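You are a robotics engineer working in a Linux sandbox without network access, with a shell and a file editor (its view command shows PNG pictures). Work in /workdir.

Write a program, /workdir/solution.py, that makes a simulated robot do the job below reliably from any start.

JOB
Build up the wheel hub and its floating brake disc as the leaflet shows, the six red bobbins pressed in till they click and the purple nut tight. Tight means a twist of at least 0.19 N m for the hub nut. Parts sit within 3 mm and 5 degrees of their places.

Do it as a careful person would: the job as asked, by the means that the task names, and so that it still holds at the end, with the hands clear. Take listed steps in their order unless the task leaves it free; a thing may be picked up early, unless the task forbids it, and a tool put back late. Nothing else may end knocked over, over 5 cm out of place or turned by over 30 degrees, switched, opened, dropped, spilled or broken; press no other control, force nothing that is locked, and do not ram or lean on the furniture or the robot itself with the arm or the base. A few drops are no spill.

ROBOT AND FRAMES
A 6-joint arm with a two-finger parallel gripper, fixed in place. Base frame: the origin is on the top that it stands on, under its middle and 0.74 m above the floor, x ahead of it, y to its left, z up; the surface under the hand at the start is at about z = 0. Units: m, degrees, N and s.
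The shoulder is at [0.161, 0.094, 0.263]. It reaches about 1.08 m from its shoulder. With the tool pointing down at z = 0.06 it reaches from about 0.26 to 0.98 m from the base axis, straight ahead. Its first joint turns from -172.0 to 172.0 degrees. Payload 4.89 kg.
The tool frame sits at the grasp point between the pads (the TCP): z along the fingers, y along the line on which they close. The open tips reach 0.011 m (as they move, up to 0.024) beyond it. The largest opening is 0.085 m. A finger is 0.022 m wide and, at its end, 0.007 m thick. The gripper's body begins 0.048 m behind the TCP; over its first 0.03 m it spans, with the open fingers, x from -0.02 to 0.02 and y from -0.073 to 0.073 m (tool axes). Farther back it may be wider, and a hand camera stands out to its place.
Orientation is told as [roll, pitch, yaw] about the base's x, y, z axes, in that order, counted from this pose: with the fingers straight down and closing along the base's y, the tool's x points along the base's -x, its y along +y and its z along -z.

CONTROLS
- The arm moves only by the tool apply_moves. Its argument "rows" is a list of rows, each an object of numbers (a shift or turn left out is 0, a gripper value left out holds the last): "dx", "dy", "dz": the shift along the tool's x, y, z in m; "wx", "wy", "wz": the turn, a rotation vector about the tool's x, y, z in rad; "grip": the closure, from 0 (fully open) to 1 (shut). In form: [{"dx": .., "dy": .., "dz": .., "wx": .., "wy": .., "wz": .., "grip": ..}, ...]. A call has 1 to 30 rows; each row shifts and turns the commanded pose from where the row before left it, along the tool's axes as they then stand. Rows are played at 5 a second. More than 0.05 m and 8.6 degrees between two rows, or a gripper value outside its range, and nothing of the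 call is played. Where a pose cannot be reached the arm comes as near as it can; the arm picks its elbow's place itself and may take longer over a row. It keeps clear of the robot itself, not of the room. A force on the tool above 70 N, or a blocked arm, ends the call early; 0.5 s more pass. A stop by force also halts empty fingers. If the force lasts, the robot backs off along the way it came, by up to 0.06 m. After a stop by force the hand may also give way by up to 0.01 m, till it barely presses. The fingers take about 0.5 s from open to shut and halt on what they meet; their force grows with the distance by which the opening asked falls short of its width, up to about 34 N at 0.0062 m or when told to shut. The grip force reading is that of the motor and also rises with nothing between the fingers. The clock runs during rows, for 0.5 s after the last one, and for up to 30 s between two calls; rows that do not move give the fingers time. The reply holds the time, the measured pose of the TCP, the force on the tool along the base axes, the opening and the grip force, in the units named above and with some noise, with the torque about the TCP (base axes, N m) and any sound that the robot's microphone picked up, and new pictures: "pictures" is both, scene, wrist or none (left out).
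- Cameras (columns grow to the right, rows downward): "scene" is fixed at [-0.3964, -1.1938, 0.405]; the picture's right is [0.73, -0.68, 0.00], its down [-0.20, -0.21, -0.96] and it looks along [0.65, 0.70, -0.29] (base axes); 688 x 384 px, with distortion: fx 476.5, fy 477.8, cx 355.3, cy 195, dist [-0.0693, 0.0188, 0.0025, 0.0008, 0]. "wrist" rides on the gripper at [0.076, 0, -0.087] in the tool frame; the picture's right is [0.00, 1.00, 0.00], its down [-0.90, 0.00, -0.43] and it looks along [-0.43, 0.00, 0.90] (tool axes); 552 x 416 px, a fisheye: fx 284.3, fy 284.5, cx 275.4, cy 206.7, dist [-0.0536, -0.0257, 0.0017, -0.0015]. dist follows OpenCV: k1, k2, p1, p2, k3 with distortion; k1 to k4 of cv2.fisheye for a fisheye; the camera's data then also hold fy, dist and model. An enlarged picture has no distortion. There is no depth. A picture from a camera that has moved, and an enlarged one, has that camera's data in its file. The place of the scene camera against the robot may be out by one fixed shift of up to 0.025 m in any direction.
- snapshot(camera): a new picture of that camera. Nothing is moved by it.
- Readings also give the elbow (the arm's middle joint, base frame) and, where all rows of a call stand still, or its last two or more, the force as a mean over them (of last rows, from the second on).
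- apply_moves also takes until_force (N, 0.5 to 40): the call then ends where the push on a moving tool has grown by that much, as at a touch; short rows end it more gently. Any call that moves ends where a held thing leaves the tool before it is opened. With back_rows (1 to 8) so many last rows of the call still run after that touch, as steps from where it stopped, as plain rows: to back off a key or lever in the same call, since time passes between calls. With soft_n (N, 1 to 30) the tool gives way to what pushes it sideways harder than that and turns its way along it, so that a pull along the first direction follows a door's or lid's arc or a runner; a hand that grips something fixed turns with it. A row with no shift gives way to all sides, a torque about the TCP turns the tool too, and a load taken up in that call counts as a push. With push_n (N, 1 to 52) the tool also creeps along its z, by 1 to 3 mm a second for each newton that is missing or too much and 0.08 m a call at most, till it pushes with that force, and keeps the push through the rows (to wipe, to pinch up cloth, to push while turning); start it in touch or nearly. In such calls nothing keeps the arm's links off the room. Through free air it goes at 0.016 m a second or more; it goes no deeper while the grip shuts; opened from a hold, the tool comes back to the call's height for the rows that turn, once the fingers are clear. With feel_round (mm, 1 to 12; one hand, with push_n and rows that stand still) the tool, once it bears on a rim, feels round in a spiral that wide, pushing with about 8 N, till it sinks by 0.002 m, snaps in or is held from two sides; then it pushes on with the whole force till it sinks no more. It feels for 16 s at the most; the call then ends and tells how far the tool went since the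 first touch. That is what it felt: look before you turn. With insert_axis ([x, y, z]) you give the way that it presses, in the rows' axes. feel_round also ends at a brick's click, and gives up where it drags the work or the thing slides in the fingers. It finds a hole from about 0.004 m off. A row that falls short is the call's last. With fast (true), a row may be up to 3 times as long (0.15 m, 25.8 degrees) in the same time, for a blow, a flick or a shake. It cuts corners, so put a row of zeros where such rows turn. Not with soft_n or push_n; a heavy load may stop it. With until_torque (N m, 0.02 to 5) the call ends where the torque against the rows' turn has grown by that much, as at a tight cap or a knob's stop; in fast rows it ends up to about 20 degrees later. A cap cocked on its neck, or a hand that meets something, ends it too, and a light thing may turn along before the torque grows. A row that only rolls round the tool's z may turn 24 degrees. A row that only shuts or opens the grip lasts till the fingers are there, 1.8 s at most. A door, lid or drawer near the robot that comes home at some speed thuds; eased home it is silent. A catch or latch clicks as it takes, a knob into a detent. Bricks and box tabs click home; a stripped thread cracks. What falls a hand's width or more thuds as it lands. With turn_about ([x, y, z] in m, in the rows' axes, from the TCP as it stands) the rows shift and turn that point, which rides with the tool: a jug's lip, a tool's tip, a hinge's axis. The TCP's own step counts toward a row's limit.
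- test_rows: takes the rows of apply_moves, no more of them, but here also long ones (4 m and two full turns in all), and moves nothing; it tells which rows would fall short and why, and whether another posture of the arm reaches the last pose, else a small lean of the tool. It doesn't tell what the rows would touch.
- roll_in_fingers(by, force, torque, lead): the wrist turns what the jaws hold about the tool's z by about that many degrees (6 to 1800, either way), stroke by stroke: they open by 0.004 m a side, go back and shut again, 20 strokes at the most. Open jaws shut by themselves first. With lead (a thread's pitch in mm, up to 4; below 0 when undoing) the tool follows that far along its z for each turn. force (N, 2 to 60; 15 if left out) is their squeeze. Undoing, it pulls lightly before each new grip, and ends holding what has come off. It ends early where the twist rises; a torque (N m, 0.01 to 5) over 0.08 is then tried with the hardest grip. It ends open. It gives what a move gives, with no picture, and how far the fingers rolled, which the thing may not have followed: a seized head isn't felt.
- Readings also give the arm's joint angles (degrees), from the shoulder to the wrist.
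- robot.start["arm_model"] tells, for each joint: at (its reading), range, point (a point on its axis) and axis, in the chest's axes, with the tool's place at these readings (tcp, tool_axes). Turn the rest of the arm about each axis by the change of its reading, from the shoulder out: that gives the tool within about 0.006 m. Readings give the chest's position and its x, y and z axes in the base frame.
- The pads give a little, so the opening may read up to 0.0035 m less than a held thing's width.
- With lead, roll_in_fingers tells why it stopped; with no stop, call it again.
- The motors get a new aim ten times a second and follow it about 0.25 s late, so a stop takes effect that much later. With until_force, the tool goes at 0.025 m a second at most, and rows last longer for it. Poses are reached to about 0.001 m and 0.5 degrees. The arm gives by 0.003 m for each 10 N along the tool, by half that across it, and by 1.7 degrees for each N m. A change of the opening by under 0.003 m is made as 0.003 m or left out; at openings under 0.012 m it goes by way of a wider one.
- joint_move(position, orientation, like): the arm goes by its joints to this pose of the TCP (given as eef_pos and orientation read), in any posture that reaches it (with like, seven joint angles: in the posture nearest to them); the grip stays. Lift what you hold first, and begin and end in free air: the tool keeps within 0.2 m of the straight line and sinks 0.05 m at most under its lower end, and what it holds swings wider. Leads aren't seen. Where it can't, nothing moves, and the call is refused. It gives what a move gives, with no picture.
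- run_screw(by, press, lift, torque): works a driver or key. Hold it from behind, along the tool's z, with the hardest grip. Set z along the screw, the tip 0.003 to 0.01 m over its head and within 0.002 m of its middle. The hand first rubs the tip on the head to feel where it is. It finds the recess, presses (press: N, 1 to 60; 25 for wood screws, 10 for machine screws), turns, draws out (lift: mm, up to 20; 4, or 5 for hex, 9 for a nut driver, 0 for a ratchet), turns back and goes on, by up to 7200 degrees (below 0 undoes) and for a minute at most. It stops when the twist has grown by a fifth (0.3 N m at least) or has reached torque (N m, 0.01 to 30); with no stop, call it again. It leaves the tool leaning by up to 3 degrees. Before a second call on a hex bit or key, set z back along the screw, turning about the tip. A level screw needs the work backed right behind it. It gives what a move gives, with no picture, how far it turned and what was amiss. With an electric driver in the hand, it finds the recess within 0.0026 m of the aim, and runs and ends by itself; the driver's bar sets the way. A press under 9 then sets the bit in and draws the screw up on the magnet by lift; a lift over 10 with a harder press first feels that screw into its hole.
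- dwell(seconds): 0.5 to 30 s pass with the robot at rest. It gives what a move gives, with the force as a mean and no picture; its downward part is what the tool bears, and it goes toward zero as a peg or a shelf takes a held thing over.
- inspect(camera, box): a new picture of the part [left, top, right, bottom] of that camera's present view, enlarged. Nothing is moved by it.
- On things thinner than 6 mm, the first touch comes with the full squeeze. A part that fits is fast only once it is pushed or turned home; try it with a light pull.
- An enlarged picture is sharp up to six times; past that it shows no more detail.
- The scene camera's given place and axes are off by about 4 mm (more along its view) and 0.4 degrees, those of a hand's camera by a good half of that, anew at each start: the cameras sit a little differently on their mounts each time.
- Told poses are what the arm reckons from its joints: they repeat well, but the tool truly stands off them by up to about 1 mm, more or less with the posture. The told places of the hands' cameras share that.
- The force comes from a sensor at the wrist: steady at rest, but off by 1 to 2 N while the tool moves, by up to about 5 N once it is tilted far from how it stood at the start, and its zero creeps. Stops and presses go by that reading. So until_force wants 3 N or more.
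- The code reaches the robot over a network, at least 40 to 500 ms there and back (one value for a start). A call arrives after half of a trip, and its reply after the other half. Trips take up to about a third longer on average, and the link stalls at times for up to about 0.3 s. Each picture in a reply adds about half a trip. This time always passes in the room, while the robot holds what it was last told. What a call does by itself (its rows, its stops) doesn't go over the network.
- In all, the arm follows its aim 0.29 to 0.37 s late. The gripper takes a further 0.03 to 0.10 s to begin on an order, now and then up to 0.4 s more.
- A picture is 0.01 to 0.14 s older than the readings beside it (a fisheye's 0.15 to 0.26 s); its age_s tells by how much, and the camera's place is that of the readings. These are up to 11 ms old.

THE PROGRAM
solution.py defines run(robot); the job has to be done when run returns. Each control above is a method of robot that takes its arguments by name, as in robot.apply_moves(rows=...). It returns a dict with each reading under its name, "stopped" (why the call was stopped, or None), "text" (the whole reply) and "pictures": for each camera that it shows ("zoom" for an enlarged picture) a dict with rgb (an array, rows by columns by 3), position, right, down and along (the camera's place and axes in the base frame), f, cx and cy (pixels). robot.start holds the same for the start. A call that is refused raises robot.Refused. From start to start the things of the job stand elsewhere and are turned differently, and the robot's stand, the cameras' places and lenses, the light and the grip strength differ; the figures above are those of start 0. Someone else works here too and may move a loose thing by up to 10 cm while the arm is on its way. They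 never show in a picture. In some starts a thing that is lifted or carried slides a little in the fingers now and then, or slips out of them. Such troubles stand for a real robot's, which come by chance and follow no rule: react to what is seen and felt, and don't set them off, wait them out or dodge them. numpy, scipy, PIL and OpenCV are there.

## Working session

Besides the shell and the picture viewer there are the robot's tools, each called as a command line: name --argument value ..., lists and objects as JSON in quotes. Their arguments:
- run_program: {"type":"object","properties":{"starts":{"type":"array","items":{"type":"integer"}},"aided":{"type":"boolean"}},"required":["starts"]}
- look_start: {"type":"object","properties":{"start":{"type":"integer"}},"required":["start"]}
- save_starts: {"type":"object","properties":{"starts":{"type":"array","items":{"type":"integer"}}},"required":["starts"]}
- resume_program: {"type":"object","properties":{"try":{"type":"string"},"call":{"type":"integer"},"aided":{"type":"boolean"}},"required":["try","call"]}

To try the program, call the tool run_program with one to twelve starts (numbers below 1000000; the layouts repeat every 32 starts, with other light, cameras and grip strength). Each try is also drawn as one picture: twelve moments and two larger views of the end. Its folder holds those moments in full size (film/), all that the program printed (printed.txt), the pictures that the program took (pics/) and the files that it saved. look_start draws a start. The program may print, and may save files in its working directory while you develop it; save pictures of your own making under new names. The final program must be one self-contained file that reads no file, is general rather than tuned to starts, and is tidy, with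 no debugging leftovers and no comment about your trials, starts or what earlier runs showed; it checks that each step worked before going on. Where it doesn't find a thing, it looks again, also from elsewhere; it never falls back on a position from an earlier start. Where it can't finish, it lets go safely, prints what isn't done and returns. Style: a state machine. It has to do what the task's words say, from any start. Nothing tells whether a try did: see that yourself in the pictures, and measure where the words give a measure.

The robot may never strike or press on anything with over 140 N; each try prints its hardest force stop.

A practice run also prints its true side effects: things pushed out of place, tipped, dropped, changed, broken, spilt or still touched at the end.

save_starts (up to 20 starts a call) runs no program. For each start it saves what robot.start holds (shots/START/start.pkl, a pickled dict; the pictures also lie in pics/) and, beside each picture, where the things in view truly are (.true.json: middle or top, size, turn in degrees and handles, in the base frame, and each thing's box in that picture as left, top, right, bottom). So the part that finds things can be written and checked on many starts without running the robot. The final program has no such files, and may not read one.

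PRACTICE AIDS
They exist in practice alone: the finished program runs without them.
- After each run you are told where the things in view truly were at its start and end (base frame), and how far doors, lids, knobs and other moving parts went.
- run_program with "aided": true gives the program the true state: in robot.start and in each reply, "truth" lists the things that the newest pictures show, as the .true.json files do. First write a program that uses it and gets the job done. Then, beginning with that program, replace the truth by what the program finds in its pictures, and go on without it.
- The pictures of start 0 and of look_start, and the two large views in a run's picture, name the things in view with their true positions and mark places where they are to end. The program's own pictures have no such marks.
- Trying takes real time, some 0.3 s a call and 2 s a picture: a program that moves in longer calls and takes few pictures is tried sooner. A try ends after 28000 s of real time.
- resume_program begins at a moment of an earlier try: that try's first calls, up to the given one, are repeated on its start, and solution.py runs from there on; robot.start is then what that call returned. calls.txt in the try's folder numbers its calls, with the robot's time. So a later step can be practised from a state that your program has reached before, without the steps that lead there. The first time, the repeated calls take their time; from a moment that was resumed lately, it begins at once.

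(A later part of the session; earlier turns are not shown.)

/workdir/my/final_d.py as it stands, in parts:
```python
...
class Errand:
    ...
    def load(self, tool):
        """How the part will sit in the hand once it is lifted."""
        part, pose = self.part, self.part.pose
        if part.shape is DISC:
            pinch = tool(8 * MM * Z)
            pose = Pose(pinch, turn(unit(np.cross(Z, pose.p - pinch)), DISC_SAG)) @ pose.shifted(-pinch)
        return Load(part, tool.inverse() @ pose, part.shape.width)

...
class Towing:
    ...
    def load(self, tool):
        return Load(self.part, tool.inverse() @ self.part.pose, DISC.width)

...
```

run_program --starts '[388,389,390,391,392,393,394,395,396,397,398,399]' --aided false

```text
start 388: the program ran to its end; ended at 1285 s after 613 calls; force stops 0; side effects: none; picture: runs/064_start388/film.png
truly, at the start (base frame, m): disc carrier middle [0.343, -0.665, 0.01], turned -74.0 degrees; floating brake disc middle [0.271, -0.149, 0.024], turned -87.0 degrees; toothed ring middle [0.04, -0.56, 0.005], turned 127.0 degrees; wheel bearing middle [0.142, -0.713, 0.005], turned -79.0 degrees; bearing spacer middle [0.108, -0.842, 0.008], turned 8.0 degrees; wheel bearing middle [0.406, -0.865, 0.005], turned 179.0 degrees; disc bobbin middle [0.22, -0.35, 0.01], turned 55.0 degrees; disc bobbin middle [0.188, -0.58, 0.01], turned 120.0 degrees; disc bobbin middle [0.069, -0.422, 0.01], turned -101.0 degrees; disc bobbin middle [0.088, -0.752, 0.009], turned 34.0 degrees; disc bobbin middle [0.408, -0.435, 0.01], turned -31.0 degrees; disc bobbin middle [0.047, -0.379, 0.01], turned 107.0 degrees; hub nut middle [0.268, -0.914, 0.006], turned -58.0 degrees; bobbin board middle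 [0.13, -0.46, 0.009], turned -90.0 degrees
truly, at the end (base frame, m): disc carrier middle [0.28, -0.46, 0.046], turned -90.0 degrees; floating brake disc middle [0.28, -0.46, 0.043], turned -90.0 degrees; toothed ring middle [0.28, -0.46, 0.06], turned 128.0 degrees; wheel bearing middle [0.28, -0.46, 0.069], turned -80.0 degrees; bearing spacer middle [0.28, -0.46, 0.082], turned 9.0 degrees; wheel bearing middle [0.28, -0.46, 0.094], turned 179.0 degrees; disc bobbin middle [0.334, -0.428, 0.045], turned 56.0 degrees; disc bobbin middle [0.28, -0.523, 0.045], turned 119.0 degrees; disc bobbin middle [0.225, -0.429, 0.045], turned -100.0 degrees; disc bobbin middle [0.225, -0.492, 0.045], turned 65.0 degrees; disc bobbin middle [0.335, -0.491, 0.045], turned -18.0 degrees; disc bobbin middle [0.28, -0.397, 0.045], turned 106.0 degrees; hub nut middle [0.28, -0.46, 0.106], turned -58.0 degrees; leaflet middle [0.539, -0.46, 0.133], turned -90.0 degrees; bobbin board middle [0.13, -0.46, 0.009], turned -90.0 degrees; disc rest middle [0.271, -0.149, 0.011], turned -95.0 degrees
The hub is built up: all six bobbins have clicked and the nut is tight.

start 389: the program ran to its end; ended at 1290 s after 598 calls; force stops 0; side effects: none; picture: runs/064_start389/film.png
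truly, at the start (base frame, m): disc carrier middle [0.651, -0.208, 0.01], turned -54.0 degrees; floating brake disc middle [0.322, 0.153, 0.024], turned -62.0 degrees; toothed ring middle [0.544, -0.443, 0.005], turned 32.0 degrees; wheel bearing middle [0.672, -0.466, 0.005], turned -175.0 degrees; bearing spacer middle [0.6, -0.34, 0.008], turned 96.0 degrees; wheel bearing middle [0.861, -0.192, 0.005], turned -12.0 degrees; disc bobbin middle [0.361, -0.18, 0.01], turned 5.0 degrees; disc bobbin middle [0.379, -0.042, 0.01], turned 63.0 degrees; disc bobbin middle [0.602, 0.04, 0.01], turned -25.0 degrees; disc bobbin middle [0.466, -0.033, 0.018], turned 103.0 degrees; disc bobbin middle [0.504, -0.346, 0.01], turned -165.0 degrees; disc bobbin middle [0.622, -0.017, 0.01], turned -92.0 degrees; hub nut middle [0.882, -0.373, 0.006], turned 33.0 degrees; bobbin board middle [0.417, -0.163, 0.009], turned -45.0 degrees
truly, at the end (base frame, m): disc carrier middle [0.523, -0.057, 0.046], turned -45.0 degrees; floating brake disc middle [0.524, -0.057, 0.043], turned -45.0 degrees; toothed ring middle [0.524, -0.057, 0.06], turned 49.0 degrees; wheel bearing middle [0.523, -0.056, 0.094], turned -173.0 degrees; bearing spacer middle [0.523, -0.057, 0.082], turned 93.0 degrees; wheel bearing middle [0.523, -0.057, 0.069], turned -14.0 degrees; disc bobbin middle [0.507, -0.118, 0.045], turned 6.0 degrees; disc bobbin middle [0.463, -0.074, 0.045], turned 63.0 degrees; disc bobbin middle [0.479, -0.013, 0.045], turned -24.0 degrees; disc bobbin middle [0.568, -0.101, 0.045], turned 103.0 degrees; disc bobbin middle [0.539, 0.004, 0.045], turned -164.0 degrees; disc bobbin middle [0.584, -0.04, 0.045], turned -93.0 degrees; hub nut middle [0.523, -0.057, 0.106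], turned 30.0 degrees; leaflet middle [0.706, 0.126, 0.133], turned -45.0 degrees; bobbin board middle [0.417, -0.163, 0.009], turned -45.0 degrees; disc rest middle [0.322, 0.153, 0.011], turned -70.0 degrees
The hub is built up: all six bobbins have clicked and the nut is tight.

start 390: the program ran to its end; ended at 1245 s after 598 calls; force stops 0; side effects: none; picture: runs/064_start390/film.png
truly, at the start (base frame, m): disc carrier middle [0.445, -0.587, 0.01], turned -78.0 degrees; floating brake disc middle [0.289, -0.078, 0.024], turned -107.0 degrees; toothed ring middle [0.063, -0.48, 0.005], turned 97.0 degrees; wheel bearing middle [0.302, -0.702, 0.005], turned -5.0 degrees; bearing spacer middle [0.131, -0.72, 0.008], turned -171.0 degrees; wheel bearing middle [0.485, -0.729, 0.005], turned 147.0 degrees; disc bobbin middle [0.335, -0.24, 0.008], turned 156.0 degrees; disc bobbin middle [0.399, -0.335, 0.018], turned 94.0 degrees; disc bobbin middle [0.264, -0.485, 0.01], turned 169.0 degrees; disc bobbin middle [0.258, -0.542, 0.01], turned 115.0 degrees; disc bobbin middle [0.141, -0.563, 0.01], turned 81.0 degrees; disc bobbin middle [0.294, -0.41, 0.018], turned 24.0 degrees; hub nut middle [0.061, -0.611, 0.006], turned 43.0 degrees; bobbin board middle [0.18, -0.36, 0.009], turned -90.0 degrees
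truly, at the end (base frame, m): disc carrier middle [0.33, -0.36, 0.046], turned -90.0 degrees; floating brake disc middle [0.33, -0.36, 0.043], turned -90.0 degrees; toothed ring middle [0.33, -0.36, 0.06], turned 102.0 degrees; wheel bearing middle [0.33, -0.36, 0.069], turned -6.0 degrees; wheel bearing middle [0.33, -0.36, 0.094], turned 147.0 degrees; disc bobbin middle [0.33, -0.297, 0.045], turned 102.0 degrees; disc bobbin middle [0.384, -0.329, 0.045], turned 134.0 degrees; disc bobbin middle [0.33, -0.423, 0.045], turned 169.0 degrees; disc bobbin middle [0.275, -0.392, 0.045], turned 114.0 degrees; disc bobbin middle [0.275, -0.329, 0.045], turned 81.0 degrees; disc bobbin middle [0.385, -0.392, 0.045], turned 39.0 degrees; hub nut middle [0.33, -0.36, 0.106], turned 48.0 degrees; leaflet middle [0.56, -0.265, 0.133], turned -87.0 degrees; bobbin board middle [0.18, -0.36, 0.009], turned -90.0 degrees; disc rest middle [0.289, -0.078, 0.011], turned -115.0 degrees
The hub is built up: all six bobbins have clicked and the nut is tight.

start 391: the program ran to its end; ended at 1169 s after 571 calls; force stops 0; side effects: none; picture: runs/064_start391/film.png
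truly, at the start (base frame, m): disc carrier middle [0.395, -0.599, 0.01], turned -96.0 degrees; floating brake disc middle [0.293, -0.123, 0.024], turned -106.0 degrees; toothed ring middle [0.021, -0.482, 0.005], turned -105.0 degrees; wheel bearing middle [0.443, -0.347, 0.005], turned -71.0 degrees; bearing spacer middle [0.112, -0.747, 0.008], turned 20.0 degrees; wheel bearing middle [0.263, -0.729, 0.005], turned 79.0 degrees; disc bobbin middle [0.29, -0.304, 0.01], turned -106.0 degrees; disc bobbin middle [0.245, -0.521, 0.01], turned -99.0 degrees; disc bobbin middle [0.194, -0.738, 0.01], turned -47.0 degrees; disc bobbin middle [0.266, -0.706, 0.02], turned 39.0 degrees; disc bobbin middle [0.276, -0.563, 0.01], turned -166.0 degrees; disc bobbin middle [0.126, -0.319, 0.01], turned 116.0 degrees; hub nut middle [0.397, -0.768, 0.006], turned -33.0 degrees; bobbin board middle [0.18, -0.41, 0.009], turned -90.0 degrees
truly, at the end (base frame, m): disc carrier middle [0.33, -0.41, 0.046], turned -90.0 degrees; floating brake disc middle [0.33, -0.41, 0.043], turned -30.0 degrees; toothed ring middle [0.33, -0.41, 0.06], turned -110.0 degrees; wheel bearing middle [0.33, -0.41, 0.094], turned -70.0 degrees; bearing spacer middle [0.33, -0.41, 0.082], turned 17.0 degrees; wheel bearing middle [0.33, -0.41, 0.069], turned 78.0 degrees; disc bobbin middle [0.33, -0.347, 0.045], turned -106.0 degrees; disc bobbin middle [0.275, -0.441, 0.045], turned -99.0 degrees; disc bobbin middle [0.385, -0.379, 0.045], turned -46.0 degrees; disc bobbin middle [0.384, -0.442, 0.045], turned 7.0 degrees; disc bobbin middle [0.329, -0.473, 0.045], turned 164.0 degrees; disc bobbin middle [0.275, -0.378, 0.045], turned 145.0 degrees; hub nut middle [0.33, -0.41, 0.106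], turned -32.0 degrees; leaflet middle [0.589, -0.41, 0.133], turned -90.0 degrees; bobbin board middle [0.18, -0.41, 0.009], turned -90.0 degrees; disc rest middle [0.293, -0.123, 0.011], turned -114.0 degrees
The hub is built up: all six bobbins have clicked and the nut is tight.

start 392: the program ran to its end; ended at 1589 s after 636 calls; force stops 0; side effects: none; picture: runs/064_start392/film.png
truly, at the start (base frame, m): disc carrier middle [0.401, -0.596, 0.01], turned 80.0 degrees; floating brake disc middle [0.235, -0.037, 0.024], turned -91.0 degrees; toothed ring middle [0.264, -0.767, 0.005], turned 120.0 degrees; wheel bearing middle [0.35, -0.435, 0.005], turned 42.0 degrees; bearing spacer middle [0.218, -0.546, 0.008], turned -46.0 degrees; wheel bearing middle [0.374, -0.794, 0.005], turned 36.0 degrees; disc bobbin middle [0.274, -0.376, 0.018], turned 154.0 degrees; disc bobbin middle [0.129, -0.225, 0.01], turned 149.0 degrees; disc bobbin middle [0.282, -0.175, 0.01], turned 118.0 degrees; disc bobbin middle [0.281, -0.425, 0.01], turned 89.0 degrees; disc bobbin middle [0.122, -0.374, 0.01], turned 146.0 degrees; disc bobbin middle [0.109, -0.576, 0.01], turned 59.0 degrees; hub nut middle [0.57, -0.698, 0.006], turned -161.0 degrees; leaflet middle [0.589, -0.31, 0.133], turned -90.0 degrees
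truly, at the end (base frame, m): disc carrier middle [0.33, -0.31, 0.046], turned 30.0 degrees; floating brake disc middle [0.33, -0.31, 0.043], turned -30.0 degrees; toothed ring middle [0.33, -0.31, 0.06], turned 123.0 degrees; wheel bearing middle [0.33, -0.31, 0.069], turned 43.0 degrees; bearing spacer middle [0.33, -0.31, 0.082], turned -46.0 degrees; wheel bearing middle [0.33, -0.31, 0.094], turned 36.0 degrees; disc bobbin middle [0.33, -0.247, 0.045], turned 156.0 degrees; disc bobbin middle [0.385, -0.279, 0.045], turned 148.0 degrees; disc bobbin middle [0.276, -0.279, 0.045], turned 134.0 degrees; disc bobbin middle [0.33, -0.373, 0.045], turned 14.0 degrees; disc bobbin middle [0.275, -0.342, 0.045], turned -155.0 degrees; disc bobbin middle [0.385, -0.342, 0.045], turned 74.0 degrees; hub nut middle [0.33, -0.31, 0.106], turned -146.0 degrees; bobbin board middle [0.18, -0.31, 0.009], turned -90.0 degrees; disc rest middle [0.235, -0.037, 0.011], turned -99.0 degrees; leaflet middle [0.589, -0.31, 0.133], turned -90.0 degrees
The hub is built up: all six bobbins have clicked and the nut is tight.

start 393: the program ran to its end; ended at 1471 s after 746 calls; force stops 0; side effects: none; picture: runs/064_start393/film.png
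truly, at the start (base frame, m): disc carrier middle [0.68, -0.203, 0.01], turned -96.0 degrees; floating brake disc middle [0.334, 0.109, 0.024], turned -64.0 degrees; toothed ring middle [0.442, -0.032, 0.005], turned -33.0 degrees; wheel bearing middle [0.475, -0.394, 0.005], turned 144.0 degrees; bearing spacer middle [0.729, -0.383, 0.008], turned 160.0 degrees; wheel bearing middle [0.636, -0.477, 0.005], turned -68.0 degrees; disc bobbin middle [0.357, -0.297, 0.01], turned 2.0 degrees; disc bobbin middle [0.482, -0.392, 0.008], turned -27.0 degrees; disc bobbin middle [0.379, -0.226, 0.01], turned 87.0 degrees; disc bobbin middle [0.306, -0.279, 0.01], turned -101.0 degrees; disc bobbin middle [0.556, -0.023, 0.018], turned 120.0 degrees; disc bobbin middle [0.647, -0.015, 0.01], turned -101.0 degrees; hub nut middle [1.008, -0.222, 0.006], turned -108.0 degrees; leaflet middle [0.777, 0.049, 0.133], turned -45.0 degrees; disc rest middle [0.334, 0.109, 0.011], turned -72.0 degrees
truly, at the end (base frame, m): disc carrier middle [0.559, -0.092, 0.046], turned -45.0 degrees; floating brake disc middle [0.559, -0.092, 0.043], turned 15.0 degrees; toothed ring middle [0.559, -0.092, 0.06], turned -39.0 degrees; wheel bearing middle [0.558, -0.092, 0.069], turned 144.0 degrees; wheel bearing middle [0.558, -0.092, 0.094], turned -69.0 degrees; disc bobbin middle [0.543, -0.153, 0.045], turned -61.0 degrees; disc bobbin middle [0.62, -0.076, 0.045], turned -74.0 degrees; disc bobbin middle [0.498, -0.108, 0.045], turned 88.0 degrees; disc bobbin middle [0.575, -0.031, 0.045], turned -101.0 degrees; disc bobbin middle [0.514, -0.047, 0.045], turned 121.0 degrees; disc bobbin middle [0.603, -0.136, 0.045], turned -102.0 degrees; hub nut middle [0.559, -0.092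, 0.106], turned -99.0 degrees; leaflet middle [0.777, 0.049, 0.133], turned -45.0 degrees; bobbin board middle [0.453, -0.198, 0.009], turned -45.0 degrees; disc rest middle [0.335, 0.109, 0.011], turned -72.0 degrees
Hitch in pick: the bobbin is no longer where it was
The hub is built up: all six bobbins have clicked and the nut is tight.

start 394: the program ran to its end; ended at 1270 s after 615 calls; force stops 0; side effects: none; picture: runs/064_start394/film.png
truly, at the start (base frame, m): disc carrier middle [0.668, -0.182, 0.01], turned 118.0 degrees; floating brake disc middle [0.32, 0.049, 0.024], turned -50.0 degrees; toothed ring middle [0.626, -0.352, 0.005], turned -157.0 degrees; wheel bearing middle [0.511, -0.463, 0.005], turned 102.0 degrees; bearing spacer middle [0.85, -0.18, 0.008], turned -140.0 degrees; wheel bearing middle [0.795, -0.351, 0.005], turned 40.0 degrees; disc bobbin middle [0.315, -0.218, 0.01], turned 106.0 degrees; disc bobbin middle [0.364, -0.352, 0.01], turned 158.0 degrees; disc bobbin middle [0.726, -0.308, 0.01], turned -27.0 degrees; disc bobbin middle [0.563, -0.261, 0.01], turned 87.0 degrees; disc bobbin middle [0.488, -0.38, 0.01], turned -157.0 degrees; disc bobbin middle [0.61, -0.474, 0.01], turned 38.0 degrees; hub nut middle [0.953, -0.358, 0.006], turned 169.0 degrees; bobbin board middle [0.417, -0.233, 0.009], turned -45.0 degrees
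truly, at the end (base frame, m): disc carrier middle [0.523, -0.127, 0.046], turned 75.0 degrees; floating brake disc middle [0.523, -0.127, 0.043], turned 15.0 degrees; toothed ring middle [0.523, -0.127, 0.06], turned -165.0 degrees; wheel bearing middle [0.524, -0.127, 0.069], turned 102.0 degrees; bearing spacer middle [0.524, -0.127, 0.082], turned -140.0 degrees; wheel bearing middle [0.524, -0.127, 0.094], turned -150.0 degrees; disc bobbin middle [0.462, -0.143, 0.045], turned 90.0 degrees; disc bobbin middle [0.479, -0.082, 0.045], turned 158.0 degrees; disc bobbin middle [0.584, -0.111, 0.045], turned -27.0 degrees; disc bobbin middle [0.568, -0.172, 0.045], turned 86.0 degrees; disc bobbin middle [0.507, -0.188, 0.045], turned 157.0 degrees; disc bobbin middle [0.54, -0.066, 0.045], turned 37.0 degrees; hub nut middle [0.523, -0.127, 0.106], turned -177.0 degrees; leaflet middle [0.706, 0.056, 0.133], turned -45.0 degrees; bobbin board middle [0.417, -0.233, 0.009], turned -45.0 degrees; disc rest middle [0.32, 0.049, 0.011], turned -58.0 degrees
Hitch in carry: the carrier slipped out of the fingers
Hitch in carry: the bearing slipped out of the fingers
The hub is built up: all six bobbins have clicked and the nut is tight.

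start 395: the program ran to its end; ended at 1350 s after 572 calls; force stops 0; side effects: none; picture: runs/064_start395/film.png
truly, at the start (base frame, m): disc carrier middle [0.09, 0.627, 0.01], turned 102.0 degrees; floating brake disc middle [0.1, 0.25, 0.024], turned 90.0 degrees; toothed ring middle [0.236, 0.725, 0.005], turned 9.0 degrees; wheel bearing middle [0.113, 0.824, 0.005], turned 66.0 degrees; bearing spacer middle [-0.045, 0.897, 0.008], turned 171.0 degrees; wheel bearing middle [0.349, 0.786, 0.005], turned -149.0 degrees; disc bobbin middle [0.275, 0.254, 0.01], turned 51.0 degrees; disc bobbin middle [0.216, 0.582, 0.01], turned -113.0 degrees; disc bobbin middle [0.328, 0.6, 0.01], turned 168.0 degrees; disc bobbin middle [0.172, 0.425, 0.018], turned -97.0 degrees; disc bobbin middle [0.066, 0.507, 0.018], turned 152.0 degrees; disc bobbin middle [0.148, 0.745, 0.01], turned 130.0 degrees; hub nut middle [0.016, 0.793, 0.006], turned 68.0 degrees
truly, at the end (base frame, m): disc carrier middle [0.118, 0.46, 0.046], turned 90.0 degrees; floating brake disc middle [0.118, 0.461, 0.043], turned 30.0 degrees; toothed ring middle [0.118, 0.46, 0.06], turned 15.0 degrees; wheel bearing middle [0.118, 0.46, 0.069], turned 67.0 degrees; bearing spacer middle [0.118, 0.46, 0.082], turned 171.0 degrees; wheel bearing middle [0.118, 0.46, 0.094], turned -149.0 degrees; disc bobbin middle [0.173, 0.429, 0.046], turned 52.0 degrees; disc bobbin middle [0.173, 0.492, 0.046], turned -113.0 degrees; disc bobbin middle [0.118, 0.523, 0.046], turned 167.0 degrees; disc bobbin middle [0.118, 0.397, 0.046], turned -53.0 degrees; disc bobbin middle [0.064, 0.429, 0.046], turned 151.0 degrees; disc bobbin middle [0.064, 0.492, 0.046], turned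 130.0 degrees; hub nut middle [0.118, 0.46, 0.106], turned 73.0 degrees; leaflet middle [-0.141, 0.46, 0.133], turned 90.0 degrees; bobbin board middle [0.268, 0.46, 0.009], turned 90.0 degrees; disc rest middle [0.1, 0.25, 0.011], turned 82.0 degrees
The hub is built up: all six bobbins have clicked and the nut is tight.

start 396: the program ran to its end; ended at 1436 s after 704 calls; force stops 0; side effects: none; picture: runs/064_start396/film.png
truly, at the start (base frame, m): disc carrier middle [0.265, -0.687, 0.01], turned -57.0 degrees; floating brake disc middle [0.238, -0.167, 0.024], turned -110.0 degrees; toothed ring middle [0.004, -0.538, 0.005], turned 82.0 degrees; wheel bearing middle [0.437, -0.914, 0.005], turned -80.0 degrees; bearing spacer middle [0.274, -0.84, 0.008], turned -175.0 degrees; wheel bearing middle [0.118, -0.743, 0.005], turned -171.0 degrees; disc bobbin middle [0.194, -0.389, 0.01], turned -141.0 degrees; disc bobbin middle [0.19, -0.563, 0.01], turned 96.0 degrees; disc bobbin middle [0.188, -0.511, 0.01], turned 128.0 degrees; disc bobbin middle [0.396, -0.544, 0.01], turned -81.0 degrees; disc bobbin middle [0.045, -0.606, 0.01], turned -175.0 degrees; disc bobbin middle [0.208, -0.351, 0.01], turned 1.0 degrees; hub nut middle [0.087, -0.886, 0.006], turned 43.0 degrees; bobbin board middle [0.13, -0.46, 0.009], turned -90.0 degrees; disc rest middle [0.238, -0.167, 0.011], turned -118.0 degrees
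truly, at the end (base frame, m): disc carrier middle [0.28, -0.46, 0.046], turned -90.0 degrees; floating brake disc middle [0.281, -0.46, 0.043], turned -30.0 degrees; toothed ring middle [0.28, -0.46, 0.06], turned 88.0 degrees; wheel bearing middle [0.28, -0.46, 0.094], turned -77.0 degrees; wheel bearing middle [0.28, -0.46, 0.069], turned -170.0 degrees; disc bobbin middle [0.335, -0.429, 0.045], turned -139.0 degrees; disc bobbin middle [0.226, -0.491, 0.045], turned 95.0 degrees; disc bobbin middle [0.28, -0.523, 0.045], turned 51.0 degrees; disc bobbin middle [0.335, -0.492, 0.045], turned -81.0 degrees; disc bobbin middle [0.226, -0.428, 0.045], turned -173.0 degrees; disc bobbin middle [0.28, -0.397, 0.045], turned 0.0 degrees; hub nut middle [0.28, -0.46, 0.106], turned 48.0 degrees; leaflet middle [0.525, -0.491, 0.133], turned -90.0 degrees; bobbin board middle [0.13, -0.46, 0.009], turned -90.0 degrees; disc rest middle [0.238, -0.167, 0.011], turned -118.0 degrees
Hitch in carry: the bobbin slipped out of the fingers
The hub is built up: all six bobbins have clicked and the nut is tight.

start 397: the program ran to its end; ended at 1265 s after 625 calls; force stops 0; side effects: none; picture: runs/064_start397/film.png
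truly, at the start (base frame, m): disc carrier middle [0.368, -0.713, 0.01], turned -89.0 degrees; floating brake disc middle [0.321, -0.167, 0.024], turned -81.0 degrees; toothed ring middle [0.142, -0.693, 0.005], turned 57.0 degrees; wheel bearing middle [0.142, -0.845, 0.005], turned -178.0 degrees; bearing spacer middle [0.378, -0.892, 0.008], turned 175.0 degrees; wheel bearing middle [0.25, -0.923, 0.005], turned -77.0 degrees; disc bobbin middle [0.107, -0.376, 0.01], turned 97.0 degrees; disc bobbin middle [0.131, -0.567, 0.01], turned -119.0 degrees; disc bobbin middle [0.246, -0.683, 0.01], turned 155.0 degrees; disc bobbin middle [0.439, -0.532, 0.01], turned -104.0 degrees; disc bobbin middle [0.393, -0.576, 0.01], turned 168.0 degrees; disc bobbin middle [0.235, -0.568, 0.01], turned -164.0 degrees; hub nut middle [0.492, -0.883, 0.006], turned -42.0 degrees; bobbin board middle [0.18, -0.46, 0.009], turned -90.0 degrees
truly, at the end (base frame, m): disc carrier middle [0.33, -0.46, 0.046], turned -90.0 degrees; floating brake disc middle [0.33, -0.46, 0.043], turned -31.0 degrees; toothed ring middle [0.33, -0.46, 0.06], turned 52.0 degrees; wheel bearing middle [0.33, -0.46, 0.069], turned -178.0 degrees; bearing spacer middle [0.33, -0.46, 0.082], turned 175.0 degrees; wheel bearing middle [0.33, -0.46, 0.094], turned -82.0 degrees; disc bobbin middle [0.331, -0.397, 0.045], turned 145.0 degrees; disc bobbin middle [0.276, -0.428, 0.045], turned -120.0 degrees; disc bobbin middle [0.33, -0.523, 0.045], turned 153.0 degrees; disc bobbin middle [0.385, -0.429, 0.045], turned -92.0 degrees; disc bobbin middle [0.384, -0.492, 0.045], turned 167.0 degrees; disc bobbin middle [0.275, -0.491, 0.045], turned -165.0 degrees; hub nut middle [0.33, -0.46,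 0.106], turned -47.0 degrees; bobbin board middle [0.18, -0.46, 0.009], turned -90.0 degrees; disc rest middle [0.321, -0.167, 0.011], turned -89.0 degrees; leaflet middle [0.584, -0.471, 0.133], turned -91.0 degrees
Hitch in carry: the bearing slipped out of the fingers
The hub is built up: all six bobbins have clicked and the nut is tight.

start 398: the program ran to its end; ended at 1318 s after 595 calls; force stops 0; side effects: none; picture: runs/064_start398/film.png
truly, at the start (base frame, m): disc carrier middle [0.058, 0.683, 0.01], turned 105.0 degrees; floating brake disc middle [0.244, 0.175, 0.024], turned 78.0 degrees; toothed ring middle [0.325, 0.678, 0.005], turned 163.0 degrees; wheel bearing middle [0.09, 0.897, 0.005], turned 94.0 degrees; bearing spacer middle [0.367, 0.539, 0.008], turned -55.0 degrees; wheel bearing middle [0.291, 0.814, 0.005], turned 5.0 degrees; disc bobbin middle [0.207, 0.576, 0.01], turned -5.0 degrees; disc bobbin middle [0.212, 0.693, 0.01], turned 10.0 degrees; disc bobbin middle [0.202, 0.733, 0.01], turned -173.0 degrees; disc bobbin middle [-0.005, 0.471, 0.01], turned 117.0 degrees; disc bobbin middle [0.062, 0.562, 0.01], turned -129.0 degrees; disc bobbin middle [0.246, 0.65, 0.01], turned 88.0 degrees; hub nut middle [0.007, 0.91, 0.006], turned 18.0 degrees; disc rest middle [0.244, 0.175, 0.011], turned 70.0 degrees; bobbin board middle [0.27, 0.46, 0.009], turned 90.0 degrees
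truly, at the end (base frame, m): disc carrier middle [0.12, 0.46, 0.046], turned 90.0 degrees; floating brake disc middle [0.12, 0.46, 0.043], turned 90.0 degrees; toothed ring middle [0.12, 0.46, 0.06], turned 157.0 degrees; wheel bearing middle [0.12, 0.46, 0.094], turned 91.0 degrees; bearing spacer middle [0.12, 0.46, 0.082], turned -55.0 degrees; wheel bearing middle [0.12, 0.46, 0.069], turned 7.0 degrees; disc bobbin middle [0.175, 0.492, 0.046], turned -6.0 degrees; disc bobbin middle [0.066, 0.492, 0.046], turned 10.0 degrees; disc bobbin middle [0.175, 0.429, 0.046], turned 173.0 degrees; disc bobbin middle [0.12, 0.397, 0.046], turned 57.0 degrees; disc bobbin middle [0.066, 0.429, 0.046], turned -160.0 degrees; disc bobbin middle [0.12, 0.523, 0.046], turned 87.0 degrees; hub nut middle [0.12, 0.46, 0.106], turned 12.0 degrees; leaflet middle [-0.139, 0.46, 0.133], turned 90.0 degrees; bobbin board middle [0.27, 0.46, 0.009], turned 90.0 degrees; disc rest middle [0.244, 0.175, 0.011], turned 70.0 degrees
The hub is built up: all six bobbins have clicked and the nut is tight.

start 399: the program ran to its end; ended at 1594 s after 633 calls; force stops 0; side effects: none; picture: runs/064_start399/film.png
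truly, at the start (base frame, m): disc carrier middle [0.322, -0.553, 0.01], turned 143.0 degrees; floating brake disc middle [0.256, -0.141, 0.024], turned -90.0 degrees; toothed ring middle [0.438, -0.403, 0.005], turned 105.0 degrees; wheel bearing middle [0.49, -0.853, 0.005], turned 106.0 degrees; bearing spacer middle [0.288, -0.875, 0.008], turned 166.0 degrees; wheel bearing middle [0.323, -0.735, 0.005], turned -8.0 degrees; disc bobbin middle [0.32, -0.301, 0.01], turned 59.0 degrees; disc bobbin middle [0.04, -0.387, 0.01], turned -130.0 degrees; disc bobbin middle [0.437, -0.33, 0.01], turned 103.0 degrees; disc bobbin middle [0.263, -0.34, 0.018], turned 160.0 degrees; disc bobbin middle [0.33, -0.674, 0.01], turned 155.0 degrees; disc bobbin middle [0.252, -0.677, 0.01], turned 11.0 degrees; hub nut middle [0.04, -0.681, 0.006], turned -60.0 degrees; leaflet middle [0.589, -0.41, 0.133], turned -90.0 degrees; bobbin board middle [0.18, -0.41, 0.009], turned -90.0 degrees; disc rest middle [0.256, -0.141, 0.011], turned -98.0 degrees
truly, at the end (base frame, m): disc carrier middle [0.33, -0.41, 0.046], turned 150.0 degrees; floating brake disc middle [0.33, -0.41, 0.043], turned -150.0 degrees; toothed ring middle [0.33, -0.41, 0.06], turned 105.0 degrees; wheel bearing middle [0.33, -0.41, 0.094], turned 107.0 degrees; bearing spacer middle [0.33, -0.41, 0.082], turned 167.0 degrees; wheel bearing middle [0.33, -0.41, 0.069], turned -8.0 degrees; disc bobbin middle [0.33, -0.347, 0.045], turned 89.0 degrees; disc bobbin middle [0.276, -0.379, 0.045], turned -100.0 degrees; disc bobbin middle [0.385, -0.441, 0.045], turned 103.0 degrees; disc bobbin middle [0.385, -0.378, 0.045], turned 159.0 degrees; disc bobbin middle [0.33, -0.473, 0.045], turned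 155.0 degrees; disc bobbin middle [0.276, -0.442, 0.045], turned 12.0 degrees; hub nut middle [0.33, -0.41, 0.106], turned -57.0 degrees; bobbin board middle [0.18, -0.41, 0.009], turned -90.0 degrees; disc rest middle [0.256, -0.141, 0.011], turned -98.0 degrees
The hub is built up: all six bobbins have clicked and the nut is tight.
```

View /workdir/runs/064_start394/film.png

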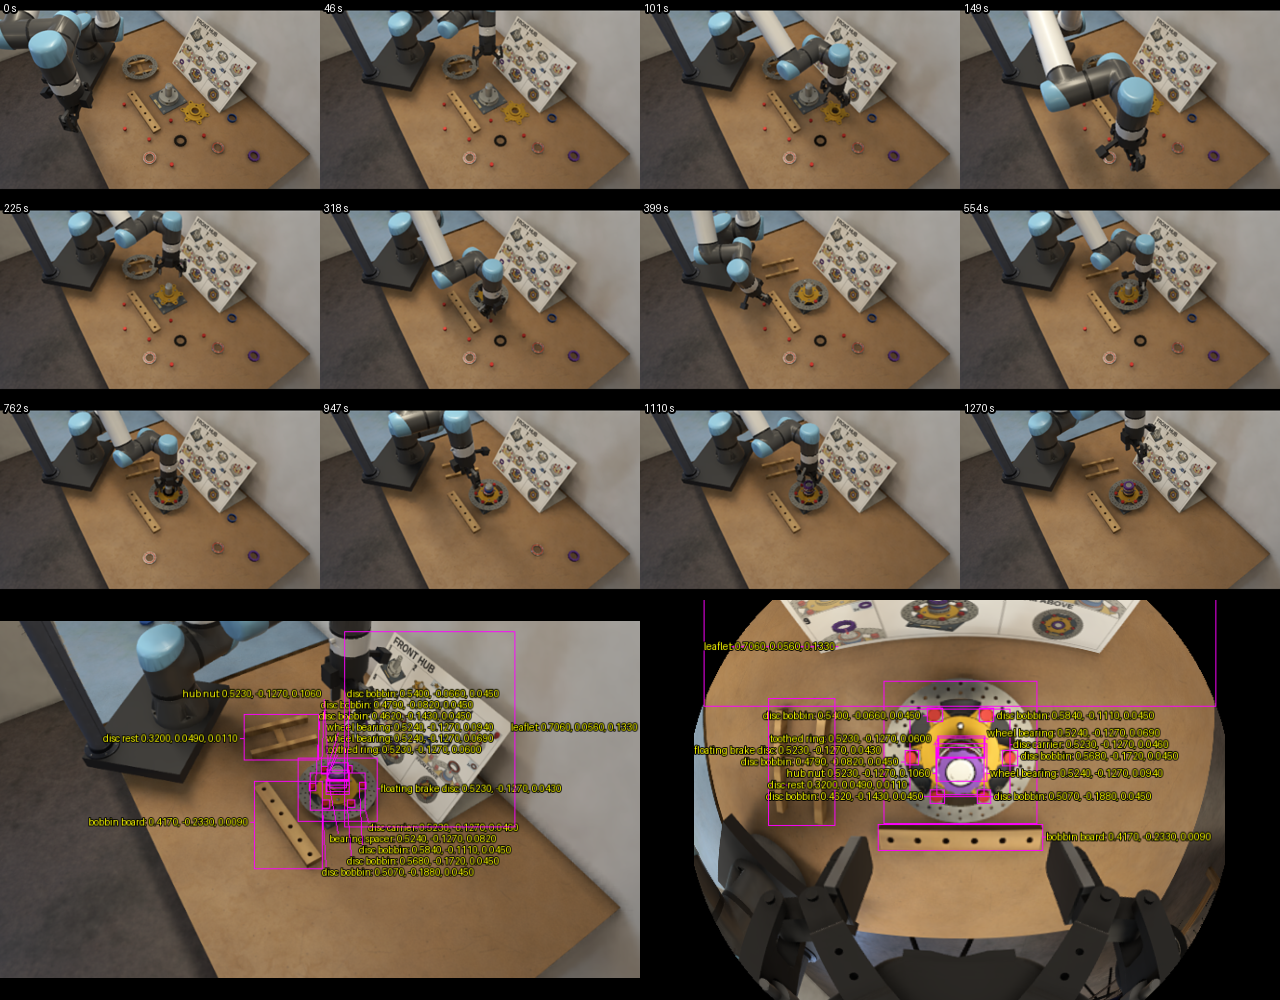

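```bash
cd /workdir; cmp solution.py my/final_d.py && cmp solution.py runs/064_start399/solution.py && echo same; grep -nE "open\(|pickle|truth|_Rec|development|sleep" solution.py; for s in runs/064_*; do echo $s $(cat $s/printed.txt | tr '\n' '|' | cut -c1-200); done; ls runs/064_start394; python3 - <<'EOF'
import pickle,glob
for f in sorted(glob.glob('/workdir/runs/063_*/log.pkl'))[:12]:
    r=[r for n,k,r in pickle.load(open(f,'rb')) if n=='roll_in_fingers'][-1]
    print(f.split('/')[3], r['stopped'][:160], r['moment'])
print(r['text'])
EOF
```

```text
same
runs/064_start388 The hub is built up: all six bobbins have clicked and the nut is tight.|
runs/064_start389 The hub is built up: all six bobbins have clicked and the nut is tight.|
runs/064_start390 The hub is built up: all six bobbins have clicked and the nut is tight.|
runs/064_start391 The hub is built up: all six bobbins have clicked and the nut is tight.|
runs/064_start392 The hub is built up: all six bobbins have clicked and the nut is tight.|
runs/064_start393 Hitch in pick: the bobbin is no longer where it was|The hub is built up: all six bobbins have clicked and the nut is tight.|
runs/064_start394 Hitch in carry: the carrier slipped out of the fingers|Hitch in carry: the bearing slipped out of the fingers|The hub is built up: all six bobbins have clicked and the nut is tight.|
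runs/064_start395 The hub is built up: all six bobbins have clicked and the nut is tight.|
runs/064_start396 Hitch in carry: the bobbin slipped out of the fingers|The hub is built up: all six bobbins have clicked and the nut is tight.|
runs/064_start397 Hitch in carry: the bearing slipped out of the fingers|The hub is built up: all six bobbins have clicked and the nut is tight.|
runs/064_start398 The hub is built up: all six bobbins have clicked and the nut is tight.|
runs/064_start399 The hub is built up: all six bobbins have clicked and the nut is tight.|
calls.txt
film
film.png
pics
printed.txt
solution.py
063_start376 the twist at the wrist rose to the torque asked for [-0.01, 0.01, 0.02]
063_start377 the twist at the wrist rose to the torque asked for [0.08, 0.07, -0.02]
063_start378 the twist at the wrist rose to the torque asked for [0.03, -0.09, 0.01]
063_start379 the twist at the wrist rose to the torque asked for [-0.02, -0.07, 0.0]
063_start380 the twist at the wrist rose to the torque asked for [0.1, -0.1, -0.01]
063_start381 the twist at the wrist rose to the torque asked for [-0.14, -0.14, 0.0]
063_start382 the twist at the wrist rose to the torque asked for [0.04, -0.13, 0.0]
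063_start383 the twist at the wrist rose to the torque asked for [0.03, 0.03, 0.02]
063_start384 the twist at the wrist rose to the torque asked for [-0.04, -0.03, -0.07]
063_start385 the twist at the wrist rose to the torque asked for [0.04, -0.02, 0.01]
063_start386 the twist at the wrist rose to the torque asked for [0.04, 0.07, 0.01]
063_start387 the twist at the wrist rose to the torque asked for [0.13, 0.11, -0.01]
time: 1280.8
eef_pos: [0.4877, -0.092, 0.1248]
orientation: [-0.7, 0.0, -37.5]
contact_force: [0.6, -0.9, -0.3]
mean force: [0.89, -0.84, -0.15]
moment: [0.13, 0.11, -0.01]
opening: 0.0736
grasp_force: 0.1
joint angles: [-29.6, 11.1, 0.0, 131.9, 143.0, 90.7, 7.9]
elbow: [0.1349, -0.0339, 0.6799]
chest position: [-0.0002, -0.0001, 0.2629]
chest axes: [[1.0, 0.0, 0.0], [0.0, 1.0, 0.0], [0.0, 0.0, 1.0]]
fingers rolled: 393.0
strokes: 5
stopped: the twist at the wrist rose to the torque asked for
```

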